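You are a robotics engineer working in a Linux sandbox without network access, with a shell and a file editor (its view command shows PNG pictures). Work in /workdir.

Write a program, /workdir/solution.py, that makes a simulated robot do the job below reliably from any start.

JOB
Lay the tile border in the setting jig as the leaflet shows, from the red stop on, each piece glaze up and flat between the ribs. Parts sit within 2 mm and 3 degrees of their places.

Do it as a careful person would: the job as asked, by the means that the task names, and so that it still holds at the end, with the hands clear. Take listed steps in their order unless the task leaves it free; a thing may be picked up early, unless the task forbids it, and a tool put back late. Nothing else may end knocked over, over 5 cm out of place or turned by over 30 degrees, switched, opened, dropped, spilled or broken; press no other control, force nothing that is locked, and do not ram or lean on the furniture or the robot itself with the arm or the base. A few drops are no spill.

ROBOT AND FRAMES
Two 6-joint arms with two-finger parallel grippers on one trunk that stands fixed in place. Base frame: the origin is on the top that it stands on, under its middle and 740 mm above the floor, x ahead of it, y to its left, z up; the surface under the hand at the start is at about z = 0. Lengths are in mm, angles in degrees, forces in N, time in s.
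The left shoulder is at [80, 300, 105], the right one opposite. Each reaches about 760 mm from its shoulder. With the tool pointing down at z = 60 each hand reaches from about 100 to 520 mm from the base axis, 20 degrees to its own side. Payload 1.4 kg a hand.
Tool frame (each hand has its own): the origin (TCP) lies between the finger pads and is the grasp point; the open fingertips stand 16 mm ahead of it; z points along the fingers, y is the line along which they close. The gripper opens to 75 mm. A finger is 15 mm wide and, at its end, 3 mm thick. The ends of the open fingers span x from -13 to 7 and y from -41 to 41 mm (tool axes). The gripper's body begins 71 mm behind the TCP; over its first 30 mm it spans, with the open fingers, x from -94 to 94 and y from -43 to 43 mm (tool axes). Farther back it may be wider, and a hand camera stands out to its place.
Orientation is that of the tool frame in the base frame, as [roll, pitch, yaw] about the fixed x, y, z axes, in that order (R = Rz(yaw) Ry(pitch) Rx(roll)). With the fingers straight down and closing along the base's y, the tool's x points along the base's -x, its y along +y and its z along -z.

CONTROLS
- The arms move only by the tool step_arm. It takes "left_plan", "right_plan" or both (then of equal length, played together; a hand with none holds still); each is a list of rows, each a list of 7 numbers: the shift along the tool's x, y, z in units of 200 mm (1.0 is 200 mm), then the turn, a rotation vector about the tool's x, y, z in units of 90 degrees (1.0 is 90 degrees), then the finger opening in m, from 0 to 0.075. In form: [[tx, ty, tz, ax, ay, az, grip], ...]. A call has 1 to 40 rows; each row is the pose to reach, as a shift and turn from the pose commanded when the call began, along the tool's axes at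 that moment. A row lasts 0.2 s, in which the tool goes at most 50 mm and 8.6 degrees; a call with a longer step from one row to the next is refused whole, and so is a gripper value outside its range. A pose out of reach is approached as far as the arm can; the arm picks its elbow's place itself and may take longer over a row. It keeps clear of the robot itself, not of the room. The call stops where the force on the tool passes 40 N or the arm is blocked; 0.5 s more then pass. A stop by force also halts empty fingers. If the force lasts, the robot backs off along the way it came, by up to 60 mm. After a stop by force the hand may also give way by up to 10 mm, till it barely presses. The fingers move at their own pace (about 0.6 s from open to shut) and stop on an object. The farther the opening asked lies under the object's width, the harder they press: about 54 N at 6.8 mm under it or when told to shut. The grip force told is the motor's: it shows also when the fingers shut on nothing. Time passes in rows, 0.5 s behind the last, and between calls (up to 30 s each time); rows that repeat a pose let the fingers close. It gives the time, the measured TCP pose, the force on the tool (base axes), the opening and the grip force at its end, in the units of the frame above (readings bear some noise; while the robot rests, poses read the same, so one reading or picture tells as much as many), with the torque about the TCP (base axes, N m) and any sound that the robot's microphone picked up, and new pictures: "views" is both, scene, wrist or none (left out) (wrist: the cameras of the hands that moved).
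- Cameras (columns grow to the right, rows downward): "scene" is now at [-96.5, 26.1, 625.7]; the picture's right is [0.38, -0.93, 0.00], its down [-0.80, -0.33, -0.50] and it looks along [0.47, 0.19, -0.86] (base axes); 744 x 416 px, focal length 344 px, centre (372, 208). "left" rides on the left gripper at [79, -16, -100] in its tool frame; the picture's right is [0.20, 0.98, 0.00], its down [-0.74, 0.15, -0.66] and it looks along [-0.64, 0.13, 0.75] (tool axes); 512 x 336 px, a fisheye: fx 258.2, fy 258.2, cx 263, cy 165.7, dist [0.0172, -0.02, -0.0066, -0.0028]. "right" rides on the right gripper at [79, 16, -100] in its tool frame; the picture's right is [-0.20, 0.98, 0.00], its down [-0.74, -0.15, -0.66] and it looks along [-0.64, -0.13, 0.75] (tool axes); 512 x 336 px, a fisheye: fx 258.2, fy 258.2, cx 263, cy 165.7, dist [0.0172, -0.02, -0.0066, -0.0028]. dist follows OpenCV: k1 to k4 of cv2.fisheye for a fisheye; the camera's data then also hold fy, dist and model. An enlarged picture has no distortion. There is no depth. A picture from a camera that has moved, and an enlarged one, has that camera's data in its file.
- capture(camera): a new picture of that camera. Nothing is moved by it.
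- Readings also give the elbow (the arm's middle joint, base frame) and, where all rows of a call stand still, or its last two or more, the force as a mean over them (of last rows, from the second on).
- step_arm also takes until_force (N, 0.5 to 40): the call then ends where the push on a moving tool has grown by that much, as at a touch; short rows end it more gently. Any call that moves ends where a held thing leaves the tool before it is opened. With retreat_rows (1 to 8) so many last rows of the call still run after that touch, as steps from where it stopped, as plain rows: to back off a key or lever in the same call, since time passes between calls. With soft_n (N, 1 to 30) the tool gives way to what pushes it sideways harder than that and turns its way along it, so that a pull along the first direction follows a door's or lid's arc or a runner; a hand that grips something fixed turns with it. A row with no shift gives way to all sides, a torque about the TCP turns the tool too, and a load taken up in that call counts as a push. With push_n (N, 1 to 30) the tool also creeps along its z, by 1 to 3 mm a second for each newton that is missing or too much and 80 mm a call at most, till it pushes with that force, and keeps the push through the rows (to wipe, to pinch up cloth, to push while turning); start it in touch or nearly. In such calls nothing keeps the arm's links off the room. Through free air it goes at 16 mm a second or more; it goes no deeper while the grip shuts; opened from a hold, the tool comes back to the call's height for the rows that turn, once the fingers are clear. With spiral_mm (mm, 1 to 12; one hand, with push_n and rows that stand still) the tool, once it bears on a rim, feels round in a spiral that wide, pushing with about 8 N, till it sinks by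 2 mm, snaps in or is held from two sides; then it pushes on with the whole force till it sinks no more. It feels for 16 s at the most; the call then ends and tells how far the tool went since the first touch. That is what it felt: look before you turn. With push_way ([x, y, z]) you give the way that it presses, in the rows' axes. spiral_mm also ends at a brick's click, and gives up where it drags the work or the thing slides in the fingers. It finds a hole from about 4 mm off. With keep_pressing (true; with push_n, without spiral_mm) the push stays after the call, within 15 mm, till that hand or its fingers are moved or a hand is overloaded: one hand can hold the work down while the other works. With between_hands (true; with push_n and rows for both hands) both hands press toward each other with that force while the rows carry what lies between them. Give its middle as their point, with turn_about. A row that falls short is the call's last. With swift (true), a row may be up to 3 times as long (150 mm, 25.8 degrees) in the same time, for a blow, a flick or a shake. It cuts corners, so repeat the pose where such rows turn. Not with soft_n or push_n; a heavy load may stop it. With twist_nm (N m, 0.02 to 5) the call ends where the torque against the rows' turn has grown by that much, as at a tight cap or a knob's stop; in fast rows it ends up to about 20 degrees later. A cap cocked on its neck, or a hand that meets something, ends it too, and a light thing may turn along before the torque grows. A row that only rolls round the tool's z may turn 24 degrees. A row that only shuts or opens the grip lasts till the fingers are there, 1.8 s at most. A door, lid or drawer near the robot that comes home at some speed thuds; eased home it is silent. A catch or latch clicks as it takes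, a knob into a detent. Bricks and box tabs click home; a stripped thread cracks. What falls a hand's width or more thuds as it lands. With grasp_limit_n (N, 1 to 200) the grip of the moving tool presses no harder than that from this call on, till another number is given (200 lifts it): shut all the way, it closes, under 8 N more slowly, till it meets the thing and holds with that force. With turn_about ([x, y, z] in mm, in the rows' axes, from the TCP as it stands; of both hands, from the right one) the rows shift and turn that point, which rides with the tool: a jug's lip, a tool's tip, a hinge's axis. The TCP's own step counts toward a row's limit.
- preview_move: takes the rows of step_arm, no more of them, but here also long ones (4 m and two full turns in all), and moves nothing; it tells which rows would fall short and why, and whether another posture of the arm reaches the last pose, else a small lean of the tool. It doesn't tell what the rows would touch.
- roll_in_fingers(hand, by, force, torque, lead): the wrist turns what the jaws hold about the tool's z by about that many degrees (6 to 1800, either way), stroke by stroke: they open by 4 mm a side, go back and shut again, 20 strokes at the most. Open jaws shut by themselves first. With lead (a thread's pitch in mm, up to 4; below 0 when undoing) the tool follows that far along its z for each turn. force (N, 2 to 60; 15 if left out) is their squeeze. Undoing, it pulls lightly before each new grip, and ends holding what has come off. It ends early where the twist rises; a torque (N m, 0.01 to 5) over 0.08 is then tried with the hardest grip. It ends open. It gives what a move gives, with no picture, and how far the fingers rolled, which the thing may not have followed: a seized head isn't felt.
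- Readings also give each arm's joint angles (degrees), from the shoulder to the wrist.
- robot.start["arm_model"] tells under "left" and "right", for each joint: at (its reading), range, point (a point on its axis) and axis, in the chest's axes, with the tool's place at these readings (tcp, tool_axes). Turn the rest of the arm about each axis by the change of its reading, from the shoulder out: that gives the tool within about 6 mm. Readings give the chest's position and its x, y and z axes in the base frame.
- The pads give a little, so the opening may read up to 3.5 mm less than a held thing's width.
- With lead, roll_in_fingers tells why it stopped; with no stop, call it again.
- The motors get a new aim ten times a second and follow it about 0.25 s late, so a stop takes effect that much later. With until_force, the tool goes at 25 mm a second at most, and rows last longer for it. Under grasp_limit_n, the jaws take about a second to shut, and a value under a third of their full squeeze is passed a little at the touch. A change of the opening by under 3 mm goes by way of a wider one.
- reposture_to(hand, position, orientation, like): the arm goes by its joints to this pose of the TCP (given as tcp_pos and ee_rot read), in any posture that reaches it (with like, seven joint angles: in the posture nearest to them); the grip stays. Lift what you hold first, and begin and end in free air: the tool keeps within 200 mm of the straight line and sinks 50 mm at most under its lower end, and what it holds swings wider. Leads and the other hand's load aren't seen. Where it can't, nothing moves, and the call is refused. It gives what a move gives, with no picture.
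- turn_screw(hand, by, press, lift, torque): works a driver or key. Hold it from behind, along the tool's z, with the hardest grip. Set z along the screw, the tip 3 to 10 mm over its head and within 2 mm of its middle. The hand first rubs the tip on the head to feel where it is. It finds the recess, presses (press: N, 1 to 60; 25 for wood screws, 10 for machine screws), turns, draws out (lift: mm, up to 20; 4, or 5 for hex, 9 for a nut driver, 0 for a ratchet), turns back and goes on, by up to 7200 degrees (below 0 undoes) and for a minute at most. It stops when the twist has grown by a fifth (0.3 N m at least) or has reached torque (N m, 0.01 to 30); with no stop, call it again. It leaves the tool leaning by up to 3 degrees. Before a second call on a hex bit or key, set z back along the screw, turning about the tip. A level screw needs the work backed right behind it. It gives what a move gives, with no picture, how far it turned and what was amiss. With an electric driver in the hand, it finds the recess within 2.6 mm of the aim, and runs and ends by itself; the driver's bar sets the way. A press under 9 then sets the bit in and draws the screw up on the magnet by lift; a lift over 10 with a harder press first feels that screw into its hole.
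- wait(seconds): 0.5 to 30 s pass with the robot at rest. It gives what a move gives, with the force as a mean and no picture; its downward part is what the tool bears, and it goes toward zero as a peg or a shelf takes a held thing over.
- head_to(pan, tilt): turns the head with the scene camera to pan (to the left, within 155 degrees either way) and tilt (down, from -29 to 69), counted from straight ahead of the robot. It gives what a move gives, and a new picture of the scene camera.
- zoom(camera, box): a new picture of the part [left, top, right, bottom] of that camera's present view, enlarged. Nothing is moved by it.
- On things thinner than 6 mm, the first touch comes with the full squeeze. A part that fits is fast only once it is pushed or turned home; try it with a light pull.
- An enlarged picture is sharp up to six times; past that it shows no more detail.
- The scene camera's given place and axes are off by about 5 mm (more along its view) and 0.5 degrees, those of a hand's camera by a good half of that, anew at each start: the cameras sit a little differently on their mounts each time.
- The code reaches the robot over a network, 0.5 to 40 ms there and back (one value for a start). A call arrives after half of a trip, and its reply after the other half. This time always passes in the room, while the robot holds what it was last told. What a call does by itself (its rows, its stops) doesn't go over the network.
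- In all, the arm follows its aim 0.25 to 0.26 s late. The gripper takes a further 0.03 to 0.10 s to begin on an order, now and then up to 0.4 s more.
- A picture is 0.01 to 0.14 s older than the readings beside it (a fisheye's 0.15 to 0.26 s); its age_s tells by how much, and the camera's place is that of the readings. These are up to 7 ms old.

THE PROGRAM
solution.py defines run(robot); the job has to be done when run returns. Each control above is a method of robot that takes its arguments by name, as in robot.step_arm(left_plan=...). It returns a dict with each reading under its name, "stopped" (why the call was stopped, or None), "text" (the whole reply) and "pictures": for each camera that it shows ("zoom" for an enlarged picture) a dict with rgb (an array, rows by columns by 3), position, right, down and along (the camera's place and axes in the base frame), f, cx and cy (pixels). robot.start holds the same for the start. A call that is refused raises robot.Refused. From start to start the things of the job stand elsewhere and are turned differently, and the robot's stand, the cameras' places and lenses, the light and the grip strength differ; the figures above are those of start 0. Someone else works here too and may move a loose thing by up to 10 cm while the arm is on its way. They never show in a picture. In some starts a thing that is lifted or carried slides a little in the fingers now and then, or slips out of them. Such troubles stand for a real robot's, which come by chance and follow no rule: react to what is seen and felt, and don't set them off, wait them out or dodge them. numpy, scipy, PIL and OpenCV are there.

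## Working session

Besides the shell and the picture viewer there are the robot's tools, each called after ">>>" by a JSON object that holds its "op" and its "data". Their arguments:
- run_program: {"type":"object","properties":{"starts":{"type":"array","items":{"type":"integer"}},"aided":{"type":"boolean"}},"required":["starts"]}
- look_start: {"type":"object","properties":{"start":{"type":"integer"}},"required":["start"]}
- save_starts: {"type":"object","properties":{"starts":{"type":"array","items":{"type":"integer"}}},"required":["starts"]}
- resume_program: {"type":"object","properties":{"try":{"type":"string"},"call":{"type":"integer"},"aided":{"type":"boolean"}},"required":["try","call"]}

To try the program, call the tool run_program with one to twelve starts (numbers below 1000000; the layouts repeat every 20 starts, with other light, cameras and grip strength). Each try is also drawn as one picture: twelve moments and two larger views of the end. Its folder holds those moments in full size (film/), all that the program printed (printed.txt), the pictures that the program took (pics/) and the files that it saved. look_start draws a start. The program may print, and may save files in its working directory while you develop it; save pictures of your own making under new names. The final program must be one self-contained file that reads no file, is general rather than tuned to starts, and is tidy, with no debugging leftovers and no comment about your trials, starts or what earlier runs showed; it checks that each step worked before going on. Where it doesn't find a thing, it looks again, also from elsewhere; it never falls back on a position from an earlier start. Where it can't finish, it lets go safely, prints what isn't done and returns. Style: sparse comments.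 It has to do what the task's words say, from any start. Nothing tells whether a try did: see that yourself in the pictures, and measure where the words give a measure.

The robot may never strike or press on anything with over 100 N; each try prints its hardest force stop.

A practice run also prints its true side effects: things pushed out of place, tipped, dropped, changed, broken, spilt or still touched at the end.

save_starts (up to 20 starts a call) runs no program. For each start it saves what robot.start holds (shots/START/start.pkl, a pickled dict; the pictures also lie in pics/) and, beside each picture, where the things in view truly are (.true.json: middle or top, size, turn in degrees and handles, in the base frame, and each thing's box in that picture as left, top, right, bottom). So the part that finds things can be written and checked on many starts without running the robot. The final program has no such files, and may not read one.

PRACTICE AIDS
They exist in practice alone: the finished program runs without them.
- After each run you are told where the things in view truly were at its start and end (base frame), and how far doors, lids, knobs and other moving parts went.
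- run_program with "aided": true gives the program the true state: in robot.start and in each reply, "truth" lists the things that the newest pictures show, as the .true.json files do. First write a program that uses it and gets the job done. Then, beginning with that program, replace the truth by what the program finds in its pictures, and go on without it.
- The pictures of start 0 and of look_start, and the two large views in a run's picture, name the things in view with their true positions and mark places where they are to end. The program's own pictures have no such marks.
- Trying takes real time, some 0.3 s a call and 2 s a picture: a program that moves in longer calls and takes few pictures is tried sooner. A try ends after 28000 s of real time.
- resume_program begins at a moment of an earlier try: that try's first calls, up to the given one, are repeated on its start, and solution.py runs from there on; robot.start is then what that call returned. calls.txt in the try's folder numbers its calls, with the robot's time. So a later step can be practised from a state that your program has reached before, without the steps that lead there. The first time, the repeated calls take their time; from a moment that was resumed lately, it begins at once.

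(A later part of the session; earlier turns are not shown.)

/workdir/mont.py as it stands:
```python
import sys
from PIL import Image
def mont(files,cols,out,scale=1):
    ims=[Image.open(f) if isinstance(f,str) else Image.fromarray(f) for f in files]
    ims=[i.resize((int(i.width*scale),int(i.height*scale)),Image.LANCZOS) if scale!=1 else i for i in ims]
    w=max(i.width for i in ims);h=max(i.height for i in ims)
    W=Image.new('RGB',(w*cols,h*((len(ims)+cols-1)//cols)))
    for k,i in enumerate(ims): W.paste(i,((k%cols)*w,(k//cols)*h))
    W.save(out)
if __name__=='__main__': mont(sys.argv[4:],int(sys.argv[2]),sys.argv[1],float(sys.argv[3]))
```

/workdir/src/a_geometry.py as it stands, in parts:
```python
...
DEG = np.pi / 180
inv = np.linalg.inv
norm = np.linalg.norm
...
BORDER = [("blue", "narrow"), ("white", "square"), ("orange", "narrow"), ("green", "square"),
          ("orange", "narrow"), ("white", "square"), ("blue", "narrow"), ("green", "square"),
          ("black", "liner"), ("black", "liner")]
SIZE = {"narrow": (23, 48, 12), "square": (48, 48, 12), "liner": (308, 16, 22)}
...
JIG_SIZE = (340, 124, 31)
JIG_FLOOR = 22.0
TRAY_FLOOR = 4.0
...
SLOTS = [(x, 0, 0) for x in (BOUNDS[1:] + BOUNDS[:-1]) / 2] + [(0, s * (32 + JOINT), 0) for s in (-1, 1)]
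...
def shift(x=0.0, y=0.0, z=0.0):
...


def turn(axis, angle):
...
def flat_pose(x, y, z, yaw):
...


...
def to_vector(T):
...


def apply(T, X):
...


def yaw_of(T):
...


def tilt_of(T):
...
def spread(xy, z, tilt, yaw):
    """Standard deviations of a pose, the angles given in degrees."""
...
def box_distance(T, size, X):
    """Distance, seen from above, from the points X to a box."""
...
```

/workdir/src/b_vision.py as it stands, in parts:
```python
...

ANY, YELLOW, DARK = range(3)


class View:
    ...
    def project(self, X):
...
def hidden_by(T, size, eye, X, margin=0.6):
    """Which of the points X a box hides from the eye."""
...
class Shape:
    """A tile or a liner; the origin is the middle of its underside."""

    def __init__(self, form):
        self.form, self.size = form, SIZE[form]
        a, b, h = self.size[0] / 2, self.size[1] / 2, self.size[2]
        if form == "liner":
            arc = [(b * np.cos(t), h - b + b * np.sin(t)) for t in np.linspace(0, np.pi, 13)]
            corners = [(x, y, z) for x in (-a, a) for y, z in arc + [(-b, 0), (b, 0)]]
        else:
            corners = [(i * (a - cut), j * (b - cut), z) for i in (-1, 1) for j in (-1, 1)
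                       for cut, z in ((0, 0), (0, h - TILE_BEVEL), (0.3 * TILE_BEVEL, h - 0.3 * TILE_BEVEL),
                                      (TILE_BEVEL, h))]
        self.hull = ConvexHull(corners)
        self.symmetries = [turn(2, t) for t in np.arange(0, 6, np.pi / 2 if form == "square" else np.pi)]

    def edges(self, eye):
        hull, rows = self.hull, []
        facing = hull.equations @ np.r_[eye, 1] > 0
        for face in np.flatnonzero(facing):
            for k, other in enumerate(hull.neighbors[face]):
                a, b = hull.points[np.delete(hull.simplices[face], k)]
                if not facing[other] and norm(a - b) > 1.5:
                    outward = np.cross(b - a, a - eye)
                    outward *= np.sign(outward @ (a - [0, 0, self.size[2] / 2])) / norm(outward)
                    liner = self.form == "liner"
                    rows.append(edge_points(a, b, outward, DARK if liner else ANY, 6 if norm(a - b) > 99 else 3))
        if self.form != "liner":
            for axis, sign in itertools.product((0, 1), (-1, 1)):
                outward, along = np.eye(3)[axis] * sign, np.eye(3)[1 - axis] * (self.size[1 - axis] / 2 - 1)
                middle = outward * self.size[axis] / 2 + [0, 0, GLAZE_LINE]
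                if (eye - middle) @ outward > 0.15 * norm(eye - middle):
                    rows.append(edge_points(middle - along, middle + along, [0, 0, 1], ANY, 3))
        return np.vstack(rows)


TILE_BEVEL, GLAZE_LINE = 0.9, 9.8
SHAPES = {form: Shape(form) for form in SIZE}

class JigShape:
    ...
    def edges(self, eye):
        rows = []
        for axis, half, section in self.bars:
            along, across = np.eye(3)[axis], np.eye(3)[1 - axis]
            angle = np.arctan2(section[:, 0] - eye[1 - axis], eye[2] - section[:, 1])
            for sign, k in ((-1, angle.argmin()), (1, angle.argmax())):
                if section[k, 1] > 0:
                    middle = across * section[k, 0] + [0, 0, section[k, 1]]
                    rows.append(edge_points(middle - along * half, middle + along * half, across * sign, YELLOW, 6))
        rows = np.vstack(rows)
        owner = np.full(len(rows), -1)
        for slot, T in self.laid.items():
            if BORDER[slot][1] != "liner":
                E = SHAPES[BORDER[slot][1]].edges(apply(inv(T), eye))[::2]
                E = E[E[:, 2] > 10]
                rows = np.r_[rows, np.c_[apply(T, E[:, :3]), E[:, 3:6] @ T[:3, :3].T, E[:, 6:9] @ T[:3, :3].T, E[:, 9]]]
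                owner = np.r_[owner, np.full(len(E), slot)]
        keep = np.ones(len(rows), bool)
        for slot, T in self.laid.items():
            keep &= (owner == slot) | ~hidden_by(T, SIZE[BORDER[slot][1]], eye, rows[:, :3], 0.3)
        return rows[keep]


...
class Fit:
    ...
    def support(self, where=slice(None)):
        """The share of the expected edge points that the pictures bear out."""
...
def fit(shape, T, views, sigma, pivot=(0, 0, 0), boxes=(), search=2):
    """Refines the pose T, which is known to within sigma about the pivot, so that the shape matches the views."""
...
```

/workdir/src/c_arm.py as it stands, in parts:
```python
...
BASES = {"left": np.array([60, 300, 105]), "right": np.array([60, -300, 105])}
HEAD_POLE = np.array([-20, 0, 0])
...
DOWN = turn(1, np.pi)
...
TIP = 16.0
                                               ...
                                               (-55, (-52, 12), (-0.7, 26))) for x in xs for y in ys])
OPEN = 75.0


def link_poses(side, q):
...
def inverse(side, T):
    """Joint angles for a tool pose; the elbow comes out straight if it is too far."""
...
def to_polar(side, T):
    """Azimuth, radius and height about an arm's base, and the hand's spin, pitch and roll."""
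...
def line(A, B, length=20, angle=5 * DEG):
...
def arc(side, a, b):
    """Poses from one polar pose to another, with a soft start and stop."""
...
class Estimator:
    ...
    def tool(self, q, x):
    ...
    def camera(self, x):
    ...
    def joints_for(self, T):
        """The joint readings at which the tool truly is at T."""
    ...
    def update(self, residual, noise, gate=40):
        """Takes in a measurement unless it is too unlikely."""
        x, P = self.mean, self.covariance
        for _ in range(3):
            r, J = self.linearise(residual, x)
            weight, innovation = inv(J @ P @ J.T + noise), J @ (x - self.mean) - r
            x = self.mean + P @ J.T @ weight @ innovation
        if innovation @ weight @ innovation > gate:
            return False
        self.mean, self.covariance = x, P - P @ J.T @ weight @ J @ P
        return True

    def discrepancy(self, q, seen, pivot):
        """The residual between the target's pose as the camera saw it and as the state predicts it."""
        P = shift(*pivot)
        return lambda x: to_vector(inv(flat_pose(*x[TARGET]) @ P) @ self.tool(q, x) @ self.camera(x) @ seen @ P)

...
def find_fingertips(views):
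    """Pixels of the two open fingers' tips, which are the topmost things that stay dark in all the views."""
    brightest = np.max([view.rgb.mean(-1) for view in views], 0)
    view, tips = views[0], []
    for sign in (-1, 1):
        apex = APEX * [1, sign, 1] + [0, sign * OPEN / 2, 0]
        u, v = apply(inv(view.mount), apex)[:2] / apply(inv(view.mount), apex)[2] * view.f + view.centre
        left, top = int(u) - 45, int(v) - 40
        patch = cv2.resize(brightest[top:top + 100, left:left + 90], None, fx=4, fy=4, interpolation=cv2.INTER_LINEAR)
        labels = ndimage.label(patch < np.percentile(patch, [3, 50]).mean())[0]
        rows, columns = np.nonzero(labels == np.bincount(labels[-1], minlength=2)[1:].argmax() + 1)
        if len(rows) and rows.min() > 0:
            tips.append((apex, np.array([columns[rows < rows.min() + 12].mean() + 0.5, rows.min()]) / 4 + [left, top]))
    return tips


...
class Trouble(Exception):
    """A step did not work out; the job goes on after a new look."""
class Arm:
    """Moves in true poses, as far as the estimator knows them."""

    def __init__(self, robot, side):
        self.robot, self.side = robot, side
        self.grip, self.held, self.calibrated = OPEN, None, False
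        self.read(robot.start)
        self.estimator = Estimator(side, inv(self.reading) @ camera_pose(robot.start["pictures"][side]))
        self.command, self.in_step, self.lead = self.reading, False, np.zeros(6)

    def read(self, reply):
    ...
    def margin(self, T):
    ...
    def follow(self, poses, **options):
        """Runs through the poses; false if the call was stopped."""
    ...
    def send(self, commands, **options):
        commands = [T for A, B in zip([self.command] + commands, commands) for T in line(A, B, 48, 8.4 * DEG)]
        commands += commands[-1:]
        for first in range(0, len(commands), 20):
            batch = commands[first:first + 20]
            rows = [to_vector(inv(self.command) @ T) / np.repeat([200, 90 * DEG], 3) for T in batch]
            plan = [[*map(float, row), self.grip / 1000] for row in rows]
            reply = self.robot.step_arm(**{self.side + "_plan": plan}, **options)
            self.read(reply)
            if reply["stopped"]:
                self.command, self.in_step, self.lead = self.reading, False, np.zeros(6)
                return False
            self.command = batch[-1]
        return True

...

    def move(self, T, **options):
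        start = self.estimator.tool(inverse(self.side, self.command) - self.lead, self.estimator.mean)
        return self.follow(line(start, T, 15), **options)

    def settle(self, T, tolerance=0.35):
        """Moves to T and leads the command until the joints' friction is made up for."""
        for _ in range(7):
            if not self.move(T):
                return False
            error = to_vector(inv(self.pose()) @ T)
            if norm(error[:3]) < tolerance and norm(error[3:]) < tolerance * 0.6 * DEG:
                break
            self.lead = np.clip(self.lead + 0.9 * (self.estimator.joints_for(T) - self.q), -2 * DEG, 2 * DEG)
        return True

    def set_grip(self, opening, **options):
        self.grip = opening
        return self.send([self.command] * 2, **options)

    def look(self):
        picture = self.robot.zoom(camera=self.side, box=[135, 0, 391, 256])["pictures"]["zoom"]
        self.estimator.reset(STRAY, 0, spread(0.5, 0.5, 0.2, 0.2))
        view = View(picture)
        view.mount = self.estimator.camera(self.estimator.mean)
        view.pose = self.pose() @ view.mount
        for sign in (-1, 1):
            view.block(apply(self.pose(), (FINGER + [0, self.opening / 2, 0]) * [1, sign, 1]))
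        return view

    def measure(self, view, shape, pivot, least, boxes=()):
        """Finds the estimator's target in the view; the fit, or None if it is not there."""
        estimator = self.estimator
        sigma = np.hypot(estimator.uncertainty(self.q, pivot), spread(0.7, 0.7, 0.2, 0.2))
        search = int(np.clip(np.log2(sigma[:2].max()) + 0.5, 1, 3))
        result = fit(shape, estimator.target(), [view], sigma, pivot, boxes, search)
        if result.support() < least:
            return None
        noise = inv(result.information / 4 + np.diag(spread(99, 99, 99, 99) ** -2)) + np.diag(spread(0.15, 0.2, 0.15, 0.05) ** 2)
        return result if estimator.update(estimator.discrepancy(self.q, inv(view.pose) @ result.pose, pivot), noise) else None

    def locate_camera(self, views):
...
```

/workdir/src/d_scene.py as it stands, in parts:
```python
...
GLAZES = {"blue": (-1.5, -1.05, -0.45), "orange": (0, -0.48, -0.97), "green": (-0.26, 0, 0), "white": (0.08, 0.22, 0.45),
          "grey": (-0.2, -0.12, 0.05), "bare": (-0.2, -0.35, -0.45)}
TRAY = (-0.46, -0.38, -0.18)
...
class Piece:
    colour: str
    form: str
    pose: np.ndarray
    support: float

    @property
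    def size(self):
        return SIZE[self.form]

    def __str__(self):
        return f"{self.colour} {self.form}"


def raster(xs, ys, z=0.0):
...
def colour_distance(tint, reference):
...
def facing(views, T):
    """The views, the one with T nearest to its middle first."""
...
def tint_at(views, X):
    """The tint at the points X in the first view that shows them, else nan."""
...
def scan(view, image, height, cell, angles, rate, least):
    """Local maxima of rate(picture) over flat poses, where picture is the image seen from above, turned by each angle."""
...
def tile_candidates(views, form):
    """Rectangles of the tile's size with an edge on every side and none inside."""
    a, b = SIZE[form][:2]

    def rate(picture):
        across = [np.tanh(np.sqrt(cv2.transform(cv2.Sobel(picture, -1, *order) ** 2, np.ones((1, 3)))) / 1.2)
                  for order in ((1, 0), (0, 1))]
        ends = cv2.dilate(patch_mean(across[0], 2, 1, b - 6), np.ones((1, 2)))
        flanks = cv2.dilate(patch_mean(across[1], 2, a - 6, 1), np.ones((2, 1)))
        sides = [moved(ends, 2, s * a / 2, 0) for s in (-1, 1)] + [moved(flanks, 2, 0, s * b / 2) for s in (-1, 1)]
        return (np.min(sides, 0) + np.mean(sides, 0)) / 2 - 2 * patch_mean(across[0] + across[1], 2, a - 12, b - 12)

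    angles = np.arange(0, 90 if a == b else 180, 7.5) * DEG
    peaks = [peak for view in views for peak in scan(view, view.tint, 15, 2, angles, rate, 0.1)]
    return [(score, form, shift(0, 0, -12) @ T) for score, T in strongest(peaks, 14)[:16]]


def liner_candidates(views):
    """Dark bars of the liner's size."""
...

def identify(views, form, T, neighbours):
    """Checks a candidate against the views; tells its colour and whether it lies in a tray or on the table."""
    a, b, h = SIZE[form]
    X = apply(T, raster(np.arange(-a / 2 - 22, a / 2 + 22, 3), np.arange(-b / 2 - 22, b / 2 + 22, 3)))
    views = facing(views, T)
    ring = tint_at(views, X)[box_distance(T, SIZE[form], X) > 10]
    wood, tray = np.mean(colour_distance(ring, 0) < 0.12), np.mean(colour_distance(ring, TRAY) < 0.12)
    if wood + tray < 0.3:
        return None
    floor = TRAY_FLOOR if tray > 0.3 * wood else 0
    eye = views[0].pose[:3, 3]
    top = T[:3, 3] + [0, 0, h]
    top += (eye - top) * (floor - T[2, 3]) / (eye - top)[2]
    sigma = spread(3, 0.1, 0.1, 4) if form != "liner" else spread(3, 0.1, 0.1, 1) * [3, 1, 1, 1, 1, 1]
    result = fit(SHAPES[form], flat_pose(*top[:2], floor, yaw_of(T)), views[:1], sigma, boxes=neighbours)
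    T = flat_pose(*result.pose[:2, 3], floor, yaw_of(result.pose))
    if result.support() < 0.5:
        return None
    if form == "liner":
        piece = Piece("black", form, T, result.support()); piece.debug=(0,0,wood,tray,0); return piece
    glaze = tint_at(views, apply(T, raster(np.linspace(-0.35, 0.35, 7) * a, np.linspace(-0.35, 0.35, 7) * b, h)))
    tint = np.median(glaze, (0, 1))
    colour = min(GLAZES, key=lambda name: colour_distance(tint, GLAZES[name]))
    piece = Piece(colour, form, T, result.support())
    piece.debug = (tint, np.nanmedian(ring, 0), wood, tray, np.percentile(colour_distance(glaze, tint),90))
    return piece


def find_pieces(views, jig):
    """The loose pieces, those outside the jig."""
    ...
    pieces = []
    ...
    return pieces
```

View /workdir/v/a.png

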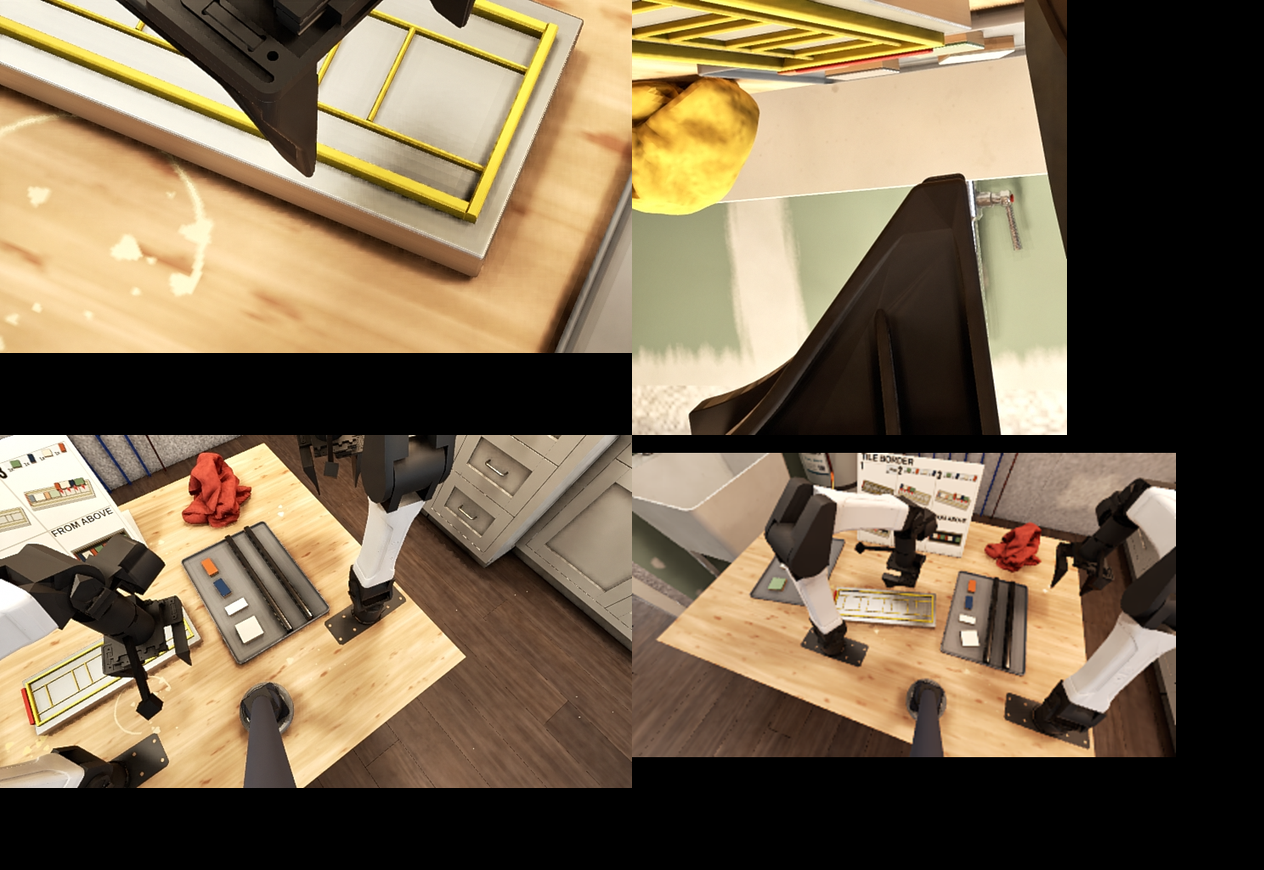

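```bash
cd /workdir; python - <<'EOF'
p='/workdir/src/d_scene.py'; s=open(p).read()
s=s.replace('''    pose: np.ndarray
    support: float
''','''    pose: np.ndarray
''')
s=s.replace('''    peaks = [peak for view in views for peak in scan(view, view.tint, 15, 2, angles, rate, 0.1)]''','''    peaks = [peak for view in views for peak in scan(view, np.minimum(view.tint, 2 * np.exp(view.tint / 2) - 2) * 0 + 2 * np.exp(view.tint / 2), 15, 2, angles, rate, 0.3)]''').replace("np.minimum(view.tint, 2 * np.exp(view.tint / 2) - 2) * 0 + ","")
a=s.index("def identify"); b=s.index("def find_pieces")
s=s[:a]+'''def glaze_colour(views, form, T):
    a, b, h = SIZE[form]
    share = np.linspace(-0.35, 0.35, 7)
    tint = np.median(tint_at(facing(views, T), apply(T, raster(share * a, share * b, h))), (0, 1))
    return min(GLAZES, key=lambda name: colour_distance(tint, GLAZES[name]))


def identify(views, form, T, boxes):
    """The piece that a candidate shows, lying in a tray or on the table; None if the views do not bear it out."""
    a, b, h = SIZE[form]
    views = facing(views, T)
    eye = views[0].pose[:3, 3]
    X = apply(T, raster(np.arange(-a / 2 - 22, a / 2 + 22, 3), np.arange(-b / 2 - 22, b / 2 + 22, 3))).reshape(-1, 3)
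    ring = tint_at(views, X[None])[0][~np.any([hidden_by(*box, eye, X, 5) for box in boxes + [(T, SIZE[form])]], 0)]
    wood, tray = np.sum(colour_distance(ring, 0) < 0.12), np.sum(colour_distance(ring, TRAY) < 0.12)
    if wood + tray <= 0.52 * len(ring):
        return None
    floor = TRAY_FLOOR if tray > 0.4 * wood else 0
    top = T[:3, 3] + [0, 0, h]
    top += (eye - top) * (floor - T[2, 3]) / (eye - top)[2]
    sigma = spread(3, 0.1, 0.1, 1.5) * [3, 1, 1, 1, 1, 1] if form == "liner" else spread(2, 0.1, 0.1, 4)
    result = fit(SHAPES[form], flat_pose(*top[:2], floor, yaw_of(T)), views[:1], sigma, boxes=boxes)
    T = flat_pose(*result.pose[:2, 3], floor, yaw_of(result.pose))
    if result.support() < 0.5:
        return None
    return Piece("black" if form == "liner" else glaze_colour(views, form, T), form, T)


def find_pieces(views, jig):
    """The loose pieces, those outside the jig."""
    candidates = liner_candidates(views) + tile_candidates(views, "square") + tile_candidates(views, "narrow")
    pieces = []
    for _, form, T in sorted(candidates, key=lambda candidate: -candidate[0]):
        boxes = [(p.pose, p.size) for p in pieces] + [(shift(0, 0, -JIG_FLOOR) @ jig, JIG_SIZE)]
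        if all(box_distance(*box, T[:3, 3]) > 6 for box in boxes):
            pieces += filter(None, [identify(views, form, T, boxes)])
    return pieces


def room_on_table(views):
    """A function that tells how far the bare top extends around points."""
    cell, corner = 4, np.array([-40, -500])
    X = raster(corner[0] + np.arange(130) * cell, corner[1] + np.arange(250) * cell)
    off = np.fmin.reduce([colour_distance(tint_at([view], X), 0) for view in views])
    bare = ndimage.median_filter(off < 0.14, 3)
    specks = ndimage.binary_fill_holes(bare) & ~ndimage.binary_dilation(ndimage.binary_opening(~bare, np.ones((5, 5))), iterations=3)
    room = ndimage.distance_transform_edt(np.pad(bare | specks, 1))[1:-1, 1:-1] * cell
    return lambda points: ndimage.map_coordinates(room, ((points[:, :2] - corner) / cell).T[::-1], order=1)


'''
open(p,'w').write(s)

p='/workdir/src/c_arm.py'; s=open(p).read()
a=s.index("    def move(self, T, **options):"); b=s.index("    def look(self):")
s=s[:a]+'''    def move(self, T, **options):
        """Moves in a straight line."""
        start = self.estimator.tool(inverse(self.side, self.command) - self.lead, self.estimator.mean)
        return self.follow(line(start, T, 12), **options)

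    def settle(self, T, tolerance, lever):
        """Moves to T and leads the command until the sticking joints rest near enough to it. The tolerance holds
        sideways for points up to a lever's length from the TCP."""
        for attempt in range(12):
            if not self.move(T, until_force=TOUCH):
                return False
            error = T[:3, 3] - self.pose()[:3, 3]
            twist = abs(to_vector(inv(self.pose()) @ T)[5])
            if max(norm(error[:2]), twist * lever, abs(error[2]) / 2.5) < tolerance * (1 + attempt / 10):
                break
            self.lead = np.clip(self.lead + 0.7 * (self.estimator.joints_for(T) - self.q), -1.5 * DEG, 1.5 * DEG)
        return True

    def above(self, T, height):
        """The pose from which the shoulder alone lowers the tool to T; that way it strays least."""
        q = self.estimator.joints_for(T)
        q[1] -= height / (to_polar(self.side, T)[1] - 20)
        return self.estimator.tool(q, self.estimator.mean)

    def sink(self, T):
        """Lowers the tool to T; tells by how much it stays too high."""
        for _ in range(3):
            self.lead[1] += 0.25 * DEG
            free = self.move(T, until_force=TOUCH)
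            if not free or self.pose()[2, 3] - T[2, 3] < 0.8:
                break
        return self.pose()[2, 3] - T[2, 3]

    def rise(self, height):
        """Lifts the tool straight up until the fingertips, and what they hold, are at least that high."""
        T = self.pose()
        lowest = (T @ self.hold if self.held else T @ shift(0, 0, TIP))[2, 3]
        self.lead = np.zeros(6)
        return lowest > height - 3 or self.move(shift(0, 0, height - lowest) @ T)

    def set_grip(self, opening, **options):
        self.grip = opening
        return self.send([self.command] * 2, **options)

    def holds(self):
        return self.held is not None and -5 < self.opening - self.held.size[1] < 3

    def block(self, view):
        """Marks what the arm hides in a view of the head camera."""
        poses = link_poses(self.side, self.q)
        cube = np.array(list(itertools.product((-1, 1), repeat=3)))
        joints = [poses[0][:3, 3] * [1, 1, 0.3]] + [T[:3, 3] for T in poses[1:5]] + [apply(self.pose(), (-35, 0, -95))]
        for ends in zip(joints, joints[1:]):
            view.block(np.vstack([end + 44 * cube for end in ends]))
        view.block(apply(self.pose(), np.r_[[90, 0, -100] + cube * [18, 36, 18], [0, 0, -120] + 15 * cube]))
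        view.block(apply(self.pose(), np.r_[[0, 0, 10] + cube * [14, 22, 10], [-35, 0, -70] + cube * [66, 50, 10]]))

'''+s[b:]
s=s.replace("OPEN = 75.0\n","OPEN = 75.0\nTOUCH = 18\n")
s=s.replace("self.grip, self.held, self.calibrated = OPEN, None, False","self.grip, self.held, self.hold, self.jig = OPEN, None, None, None")
s=s.replace('''    """Moves in true poses, as far as the estimator knows them."""''','''    """Moves in true poses, as far as the estimator knows them. It keeps the piece that it holds, that piece's pose in
    the tool's frame (hold), and the jig's pose as its own camera last measured it."""''')
s=s.replace("        commands += commands[-1:]\n","        commands += commands[-1:] * 2\n")
s=s.replace("    def measure(self, view, shape, pivot, least, boxes=()):\n        \"\"\"Finds the estimator's target in the view; the fit, or None if it is not there.\"\"\"","    def measure(self, view, shape, pivot, least, boxes=()):\n        \"\"\"Finds the estimator's target in the view and corrects both; false if it is not there.\"\"\"")
s=s.replace('''            return None
        noise = inv(result.information / 4 + np.diag(spread(99, 99, 99, 99) ** -2)) + np.diag(spread(0.15, 0.2, 0.15, 0.05) ** 2)
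        return result if estimator.update(estimator.discrepancy(self.q, inv(view.pose) @ result.pose, pivot), noise) else None
''','''            return False
        noise = inv(result.information / 4 + np.diag(spread(99, 99, 99, 99) ** -2))
        noise += np.diag(spread(0.15, 0.2, 0.15, 0.05) ** 2)
        found = estimator.update(estimator.discrepancy(self.q, inv(view.pose) @ result.pose, pivot), noise)
        view.mount = estimator.camera(estimator.mean)
        view.pose = self.pose() @ view.mount
        return found
''')
s=s.replace('''        u, v = apply(inv(view.mount), apex)[:2] / apply(inv(view.mount), apex)[2] * view.f + view.centre
''','''        u, v = view.project(apply(view.pose @ inv(view.mount), apex))
''')
open(p,'w').write(s)

p='/workdir/src/b_vision.py'; s=open(p).read()
s=s.replace('''    """A tile or a liner; the origin is the middle of its underside."""

    def __init__(self, form):
        self.form, self.size = form, SIZE[form]
''','''    """A tile or a liner, without the edges under a given height; the origin is the middle of its underside."""

    def __init__(self, form, lowest=-1):
        self.form, self.size, self.lowest = form, SIZE[form], lowest
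''')
s=s.replace('''        self.symmetries = [turn(2, t) for t in np.arange(0, 6, np.pi / 2 if form == "square" else np.pi)]
''','')
s=s.replace('''        return np.vstack(rows)


TILE_BEVEL, GLAZE_LINE = 0.9, 9.8
SHAPES = {form: Shape(form) for form in SIZE}''','''        rows = np.vstack(rows)
        return rows[rows[:, 2] > self.lowest]


SHAPES = {form: Shape(form) for form in SIZE}
TOPS = {form: Shape(form, 6) for form in SIZE}''')
s=s.replace('''                E = SHAPES[BORDER[slot][1]].edges(apply(inv(T), eye))[::2]
                E = E[E[:, 2] > 10]
''','''                E = TOPS[BORDER[slot][1]].edges(apply(inv(T), eye))[::2]
''')
s=s.replace("ANY, YELLOW, DARK = range(3)\n","ANY, YELLOW, DARK = range(3)\nTILE_BEVEL, GLAZE_LINE = 0.9, 9.8\n")
open(p,'w').write(s)
EOF
cat > src/e_plan.py <<'EOF'
# ---------------------------------------------------------------- planning

TRAVEL = 56
CARRY = {"narrow": 46, "square": 46, "liner": 56}
GRIP_HEIGHT = {"narrow": 5.5, "square": 5.5, "liner": 9.5}
TILTS = np.array([0, 8, -8, 16, -16, 24, -24]) * DEG
HAND = np.array([(x, y, z) for x in (-94, 94) for y in (-43, 43) for z in (-71, -110)])


def corners(T, size):
    return apply(T, [(i * size[0] / 2, j * size[1] / 2, 0) for i in (-1, 1) for j in (-1, 1)])


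def slot_pose(jig, slot):
    return jig @ shift(*SLOTS[slot])


def lifted(T, height):
    return shift(0, 0, height - T[2, 3]) @ T


def grip_pose(form, spin, tilt):
    """The tool's pose in the frame of the piece that it grips, leaning about the line along which it closes."""
    height = GRIP_HEIGHT[form] + 3 * abs(np.sin(tilt))
    return shift(0, 0, height) @ turn(2, spin) @ turn(1, -tilt) @ DOWN @ shift(-2, 0, -TIP)


def finger_room(piece, grip, others):
    """The gap that is free beside the two gripped sides."""
    sides = [(x, y * piece.size[1] / 2, 0) for x in (-12, 0, 12) for y in (-1, 1)]
    points = apply(piece.pose @ turn(2, yaw_of(grip)), sides)
    return min([box_distance(p.pose, p.size, points).min() for p in others if p is not piece], default=99)


class Planner:
    """Keeps hands and liners clear of the robot's own posts, and of what stands behind the farthest part of the job."""

    def __init__(self, far):
        self.far, self.rng = far, np.random.default_rng(0)

    def clear(self, arm, T, hold=None, margin=3):
        """Whether the arm reaches T without touching anything; hold is given for a liner in the hand."""
        posts, radii = np.array([HEAD_POLE, *BASES.values()]), np.array([45, 80, 80])
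        hand = apply(T, HAND)
        if (arm.margin(T) < margin or (hand[:, 0] > self.far + 35 + 0.3 * hand[:, 2]).any()
                or (box_distance(T @ shift(0, 0, -85), (188, 86), posts) < radii).any()):
            return False
        return hold is None or (corners(T @ hold, SIZE["liner"])[:, 0].max() < self.far + 20
                                and (box_distance(T @ hold, SIZE["liner"], posts) > radii).all())

    def effort(self, arm, form, pose, grip):
        """The cost of gripping or releasing a piece at that pose; infinite if it cannot be done."""
        ends = [pose @ grip, lifted(pose, CARRY[form] + 6) @ grip]
        if not all(self.clear(arm, T, inv(grip) if form == "liner" else None) for T in ends):
            return np.inf
        crowding = max(0, apply(ends[0], HAND)[:, 0].max() - self.far - 20) / 6
        return 25 / min(arm.margin(T) for T in ends) + crowding

    def grips(self, arm, piece, others):
        """(cost, grip) for each way in which the arm can pick the piece up."""
        options = []
        for spin, tilt in itertools.product(np.arange(0, 6, np.pi / 2 if piece.form == "square" else np.pi), TILTS):
            grip = grip_pose(piece.form, spin, tilt)
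            cost = self.effort(arm, piece.form, piece.pose, grip) + (tilt / (8 * DEG)) ** 2
            if cost < np.inf:
                options.append((cost + 3 * max(0, 14 - finger_room(piece, grip, others)), grip))
        return options

    def seat(self, arm, form, grip, jig, slot):
        """(cost, the piece's pose in the jig) for the best way round; the camera sees more from the empty side."""
        options = []
        for spin in np.arange(2) * np.pi + (0 if abs(grip[1, 1]) > 0.7 else np.pi / 2):
            pose = shift(*SLOTS[slot]) @ turn(2, spin)
            options.append((self.effort(arm, form, jig @ pose, grip) + 1.5 * ((pose @ grip)[0, 0] < 0), pose))
        return min(options, key=lambda option: option[0])

    def direct(self, arm, piece, others, jig, slot):
        """(cost, grip) for each way in which the arm can take the piece to its slot."""
        options = [(cost + self.seat(arm, piece.form, grip, jig, slot)[0], grip) for cost, grip in self.grips(arm, piece, others)]
        return [option for option in options if option[0] < np.inf]

    def relay(self, giver, taker, piece, others, room, jig, slot):
        """(cost, grip, pose) for ways to set the piece down on the bare table where the taker can go on with it."""
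        grips, options = self.grips(giver, piece, others), []
        axis = np.linspace(-0.5, 0.5, 15)[:, None] * [piece.size[0], 0, 0]
        spots = [flat_pose(x, y, 0, yaw * DEG) for x in range(50, 400, 15) for y in range(-300, 301, 20) for yaw in range(0, 360, 20)]
        spots.sort(key=lambda T: max(norm(T[:2, 3] - base[:2]) for base in BASES.values()) + self.rng.uniform(0, 60))
        for pose in spots if grips else []:
            if room(apply(pose, axis)).min() > piece.size[1] / 2 + 20:
                cost, grip = min(((c + self.effort(giver, piece.form, pose, g), g) for c, g in grips), key=lambda o: o[0])
                onward = cost < np.inf and self.direct(taker, Piece(piece.colour, piece.form, pose), [], jig, slot)
                if onward:
                    options.append((cost + min(c for c, _ in onward), grip, pose))
                if len(options) == 25:
                    break
        return options

    def route(self, arm, goal):
        """Poses that lead to the goal; by way of others if the direct swing is not clear."""
        hold = arm.hold if arm.held and arm.held.form == "liner" else None
        a, b = to_polar(arm.side, arm.pose()), to_polar(arm.side, goal)
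        detours = [[]]
        for _ in range(400):
            vias = [a + (b - a) * share for share in np.sort(self.rng.uniform(0, 1, self.rng.integers(1, 4)))]
            for via in vias:
                via[[0, 1, 3]] = via[0] + self.rng.normal() * 0.3, self.rng.uniform(190, 380), via[3] + self.rng.normal() * 0.5
            detours.append(vias)
        detours.sort(key=lambda vias: sum(norm((d - c) * [300, 1, 1, 100, 0, 0]) + 40 for c, d in zip([a] + vias, vias + [b])))
        for vias in detours:
            poses = [T for c, d in zip([a] + vias, vias + [b]) for T in arc(arm.side, c, d)]
            if all(self.clear(arm, T, hold, 0.5) or min(norm(to_vector(inv(T) @ end) * [1, 1, 1, 150, 150, 150])
                                                         for end in (poses[0], goal)) < 12 for T in poses):
                return poses
        raise Trouble("there is no clear way for the hand")

    def viewpoints(self, arm, jig, count):
        """Tool poses, as unlike each other as can be, from which the hand camera sees the jig well."""
        options = []
        for _ in range(4000):
            tilt, distance = self.rng.uniform(-10, 35), self.rng.uniform(170, 360)
            frame = jig @ shift(self.rng.uniform(-110, 110)) @ turn(2, self.rng.uniform(-np.pi, np.pi))
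            T = frame @ turn(1, -tilt * DEG) @ turn(0, self.rng.uniform(-8, 8) * DEG) @ DOWN @ shift(0.4 * distance - 79, 0, 100 - 0.92 * distance)
            if T[2, 3] > 90 and self.clear(arm, shift(15) @ T, margin=6) and self.clear(arm, T, margin=6):
                options.append((arm.estimator.joints_for(T) * [2, 2, 2, 2, 2, 1], distance / 120 + abs(tilt) / 50, T))
        chosen = []
        while options and len(chosen) < count:
            chosen.append(max(options, key=lambda o: min([norm(o[0] - c[0]) for c in chosen], default=0) - o[1]))
            options = [o for o in options if o is not chosen[-1]]
        return [T for _, _, T in chosen]


EOF
cat > t_plan.py <<'EOF'
exec(open('t_fit.py').read().split("if __name__")[0])
for f in ('c_arm','d_scene','e_plan'): exec(open(f'src/{f}.py').read())
import json,glob
class R: pass
for s in map(int,sys.argv[1:] or range(20)):
    t0=time.time(); r=R(); r.start=pickle.load(open(f'shots/{s}/start.pkl','rb')); tr={}
    for f in glob.glob(f'shots/{s}/pics/*.true.json'):
        for t in json.load(open(f))['things']: tr[(t['name'],tuple(t['centre']))]=t
    tr=list(tr.values()); jig=[t for t in tr if 'jig' in t['name']][0]; J=flat_pose(*jig['centre'][:2],22,jig['yaw']*DEG)
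    P=[Piece(n.split()[0],'liner' if 'liner' in n else n.split()[1],flat_pose(*t['centre'][:2],t['foot_top_z'][0],t['yaw']*DEG)) for t in tr if (n:=t['name']).endswith(('tile','liner'))]
    A=[Arm(r,side) for side in BASES]; far=max(corners(p.pose,p.size)[:,0].max() for p in P+[Piece('','liner',J@shift(15)),Piece('','liner',J@shift(-15))]); pl=Planner(far)
    boxes=[(J,JIG_SIZE)]+[(flat_pose(*t['centre'][:2],0,t['yaw']*DEG),t['size']) for t in tr if 'tray' in t['name']]+[(shift(45,y),(130,200)) for y in(300,-300)]+[(shift(-20),(90,90))]+[(p.pose,p.size) for p in P]
    room=lambda X:np.min([box_distance(*b,X) for b in boxes],0)
    out=[]
    def setpose(a,T): a.q=a.estimator.joints_for(T)
    def check(a,p,g,goal):
        setpose(a,lifted(p.pose,CARRY[p.form])@g); a.held,a.hold=p,inv(g)
        try: return '%d'%len(pl.route(a,lifted(goal,CARRY[p.form])@g))
        except Trouble: return 'NOROUTE'
    for slot,(c,f) in enumerate(BORDER):
        C=[p for p in P if (p.colour,p.form)==(c,f)]
        if not C: out.append('?'); continue
        O=[(cost,a,p,g) for a in A for p in C for cost,g in pl.direct(a,p,P,J,slot)]
        if O:
            cost,a,p,g=min(O,key=lambda o:o[0]); out.append(f'{a.side[0]}{cost:.0f}t{180-tilt_of(g)/DEG:.0f}/'+check(a,p,g,J@pl.seat(a,f,g,J,slot)[1]))
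        else:
            O=[(cost,a,p,g,T) for a,b in (A,A[::-1]) for p in C for cost,g,T in pl.relay(a,b,p,P,room,J,slot)]
            if not O: out.append('NONE'); continue
            cost,a,p,g,T=min(O,key=lambda o:o[0]); b=[x for x in A if x is not a][0]; p2=Piece(c,f,T); g2=min(pl.direct(b,p2,[],J,slot),key=lambda o:o[0])[1]
            out.append(f'F{a.side[0]}{cost:.0f}({T[0,3]:.0f},{T[1,3]:.0f})/'+check(a,p,g,T)+','+check(b,p2,g2,J@pl.seat(b,f,g2,J,slot)[1]))
        P.remove(p)
    print(s,'%.0fs'%(time.time()-t0),[len(pl.viewpoints(a,J,6)) for a in A],*out,flush=True)
EOF
timeout 550 python t_plan.py 0 1 3 6 9 12
```

```text
0 4s [6, 6] l2t0/14 l2t0/16 l3t0/14 l2t0/20 l8t16/13 l4t0/18 l5t8/8 l4t0/42 l5t8/55 l13t24/55
1 5s [6, 6] l4t0/20 r4t0/9 l5t0/25 l4t0/21 r15t24/21 l5t8/19 l12t24/16 l8t16/18 r8t16/13 Fr7(80,0)/19,16
3 18s [6, 6] l2t0/10 l4t8/15 l4t8/12 l3t0/12 Fr8(110,0)/18,14 l5t8/10 r6t16/7 l5t8/35 Fr7(110,-20)/14,47 Fr6(110,-20)/13,47
6 2s [6, 6] r10t16/21 r4t8/16 r3t8/8 r3t8/21 r6t16/15 r11t24/22 r3t0/14 r5t0/40 r3t8/14 r4t8/14
9 16s [6, 6] l3t0/49 l5t8/25 l6t0/20 l4t0/15 Fr10(125,0)/18,42 l6t8/19 l8t16/23 l11t16/19 Fr7(80,20)/17,26 Fr7(80,20)/17,26
12 16s [6, 6] l11t16/21 l5t8/17 l3t8/19 l3t0/11 Fr6(125,0)/54,33 l4t8/15 l12t24/16 l2t0/18 Fr5(140,0)/18,25 Fr6(110,-20)/14,25
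```

```bash
cd /workdir && ls && wc -l src/*.py
```

```text
ba.py
ba2.py
dev.py
elib.py
exp1.py
exp10.py
exp2.py
exp3.py
exp4.py
exp5.py
exp6.py
exp7.py
exp8.py
exp9.py
fingers.pkl
jigfits.pkl
jigfits2.pkl
jigfits3.pkl
jigfits4.pkl
kfit.py
kfit2.py
kfit3.py
kin.py
kin0.py
klib.py
mont.py
obs.pkl
pics
pieces.pkl
runs
sdata.py
shots
solution.py
src
start0
t_fit.py
t_piece.py
t_plan.py
t_scene.py
tips.py
v
vis0.py
   87 src/a_geometry.py
  231 src/b_vision.py
  325 src/c_arm.py
  204 src/d_scene.py
  131 src/e_plan.py
  978 total
```

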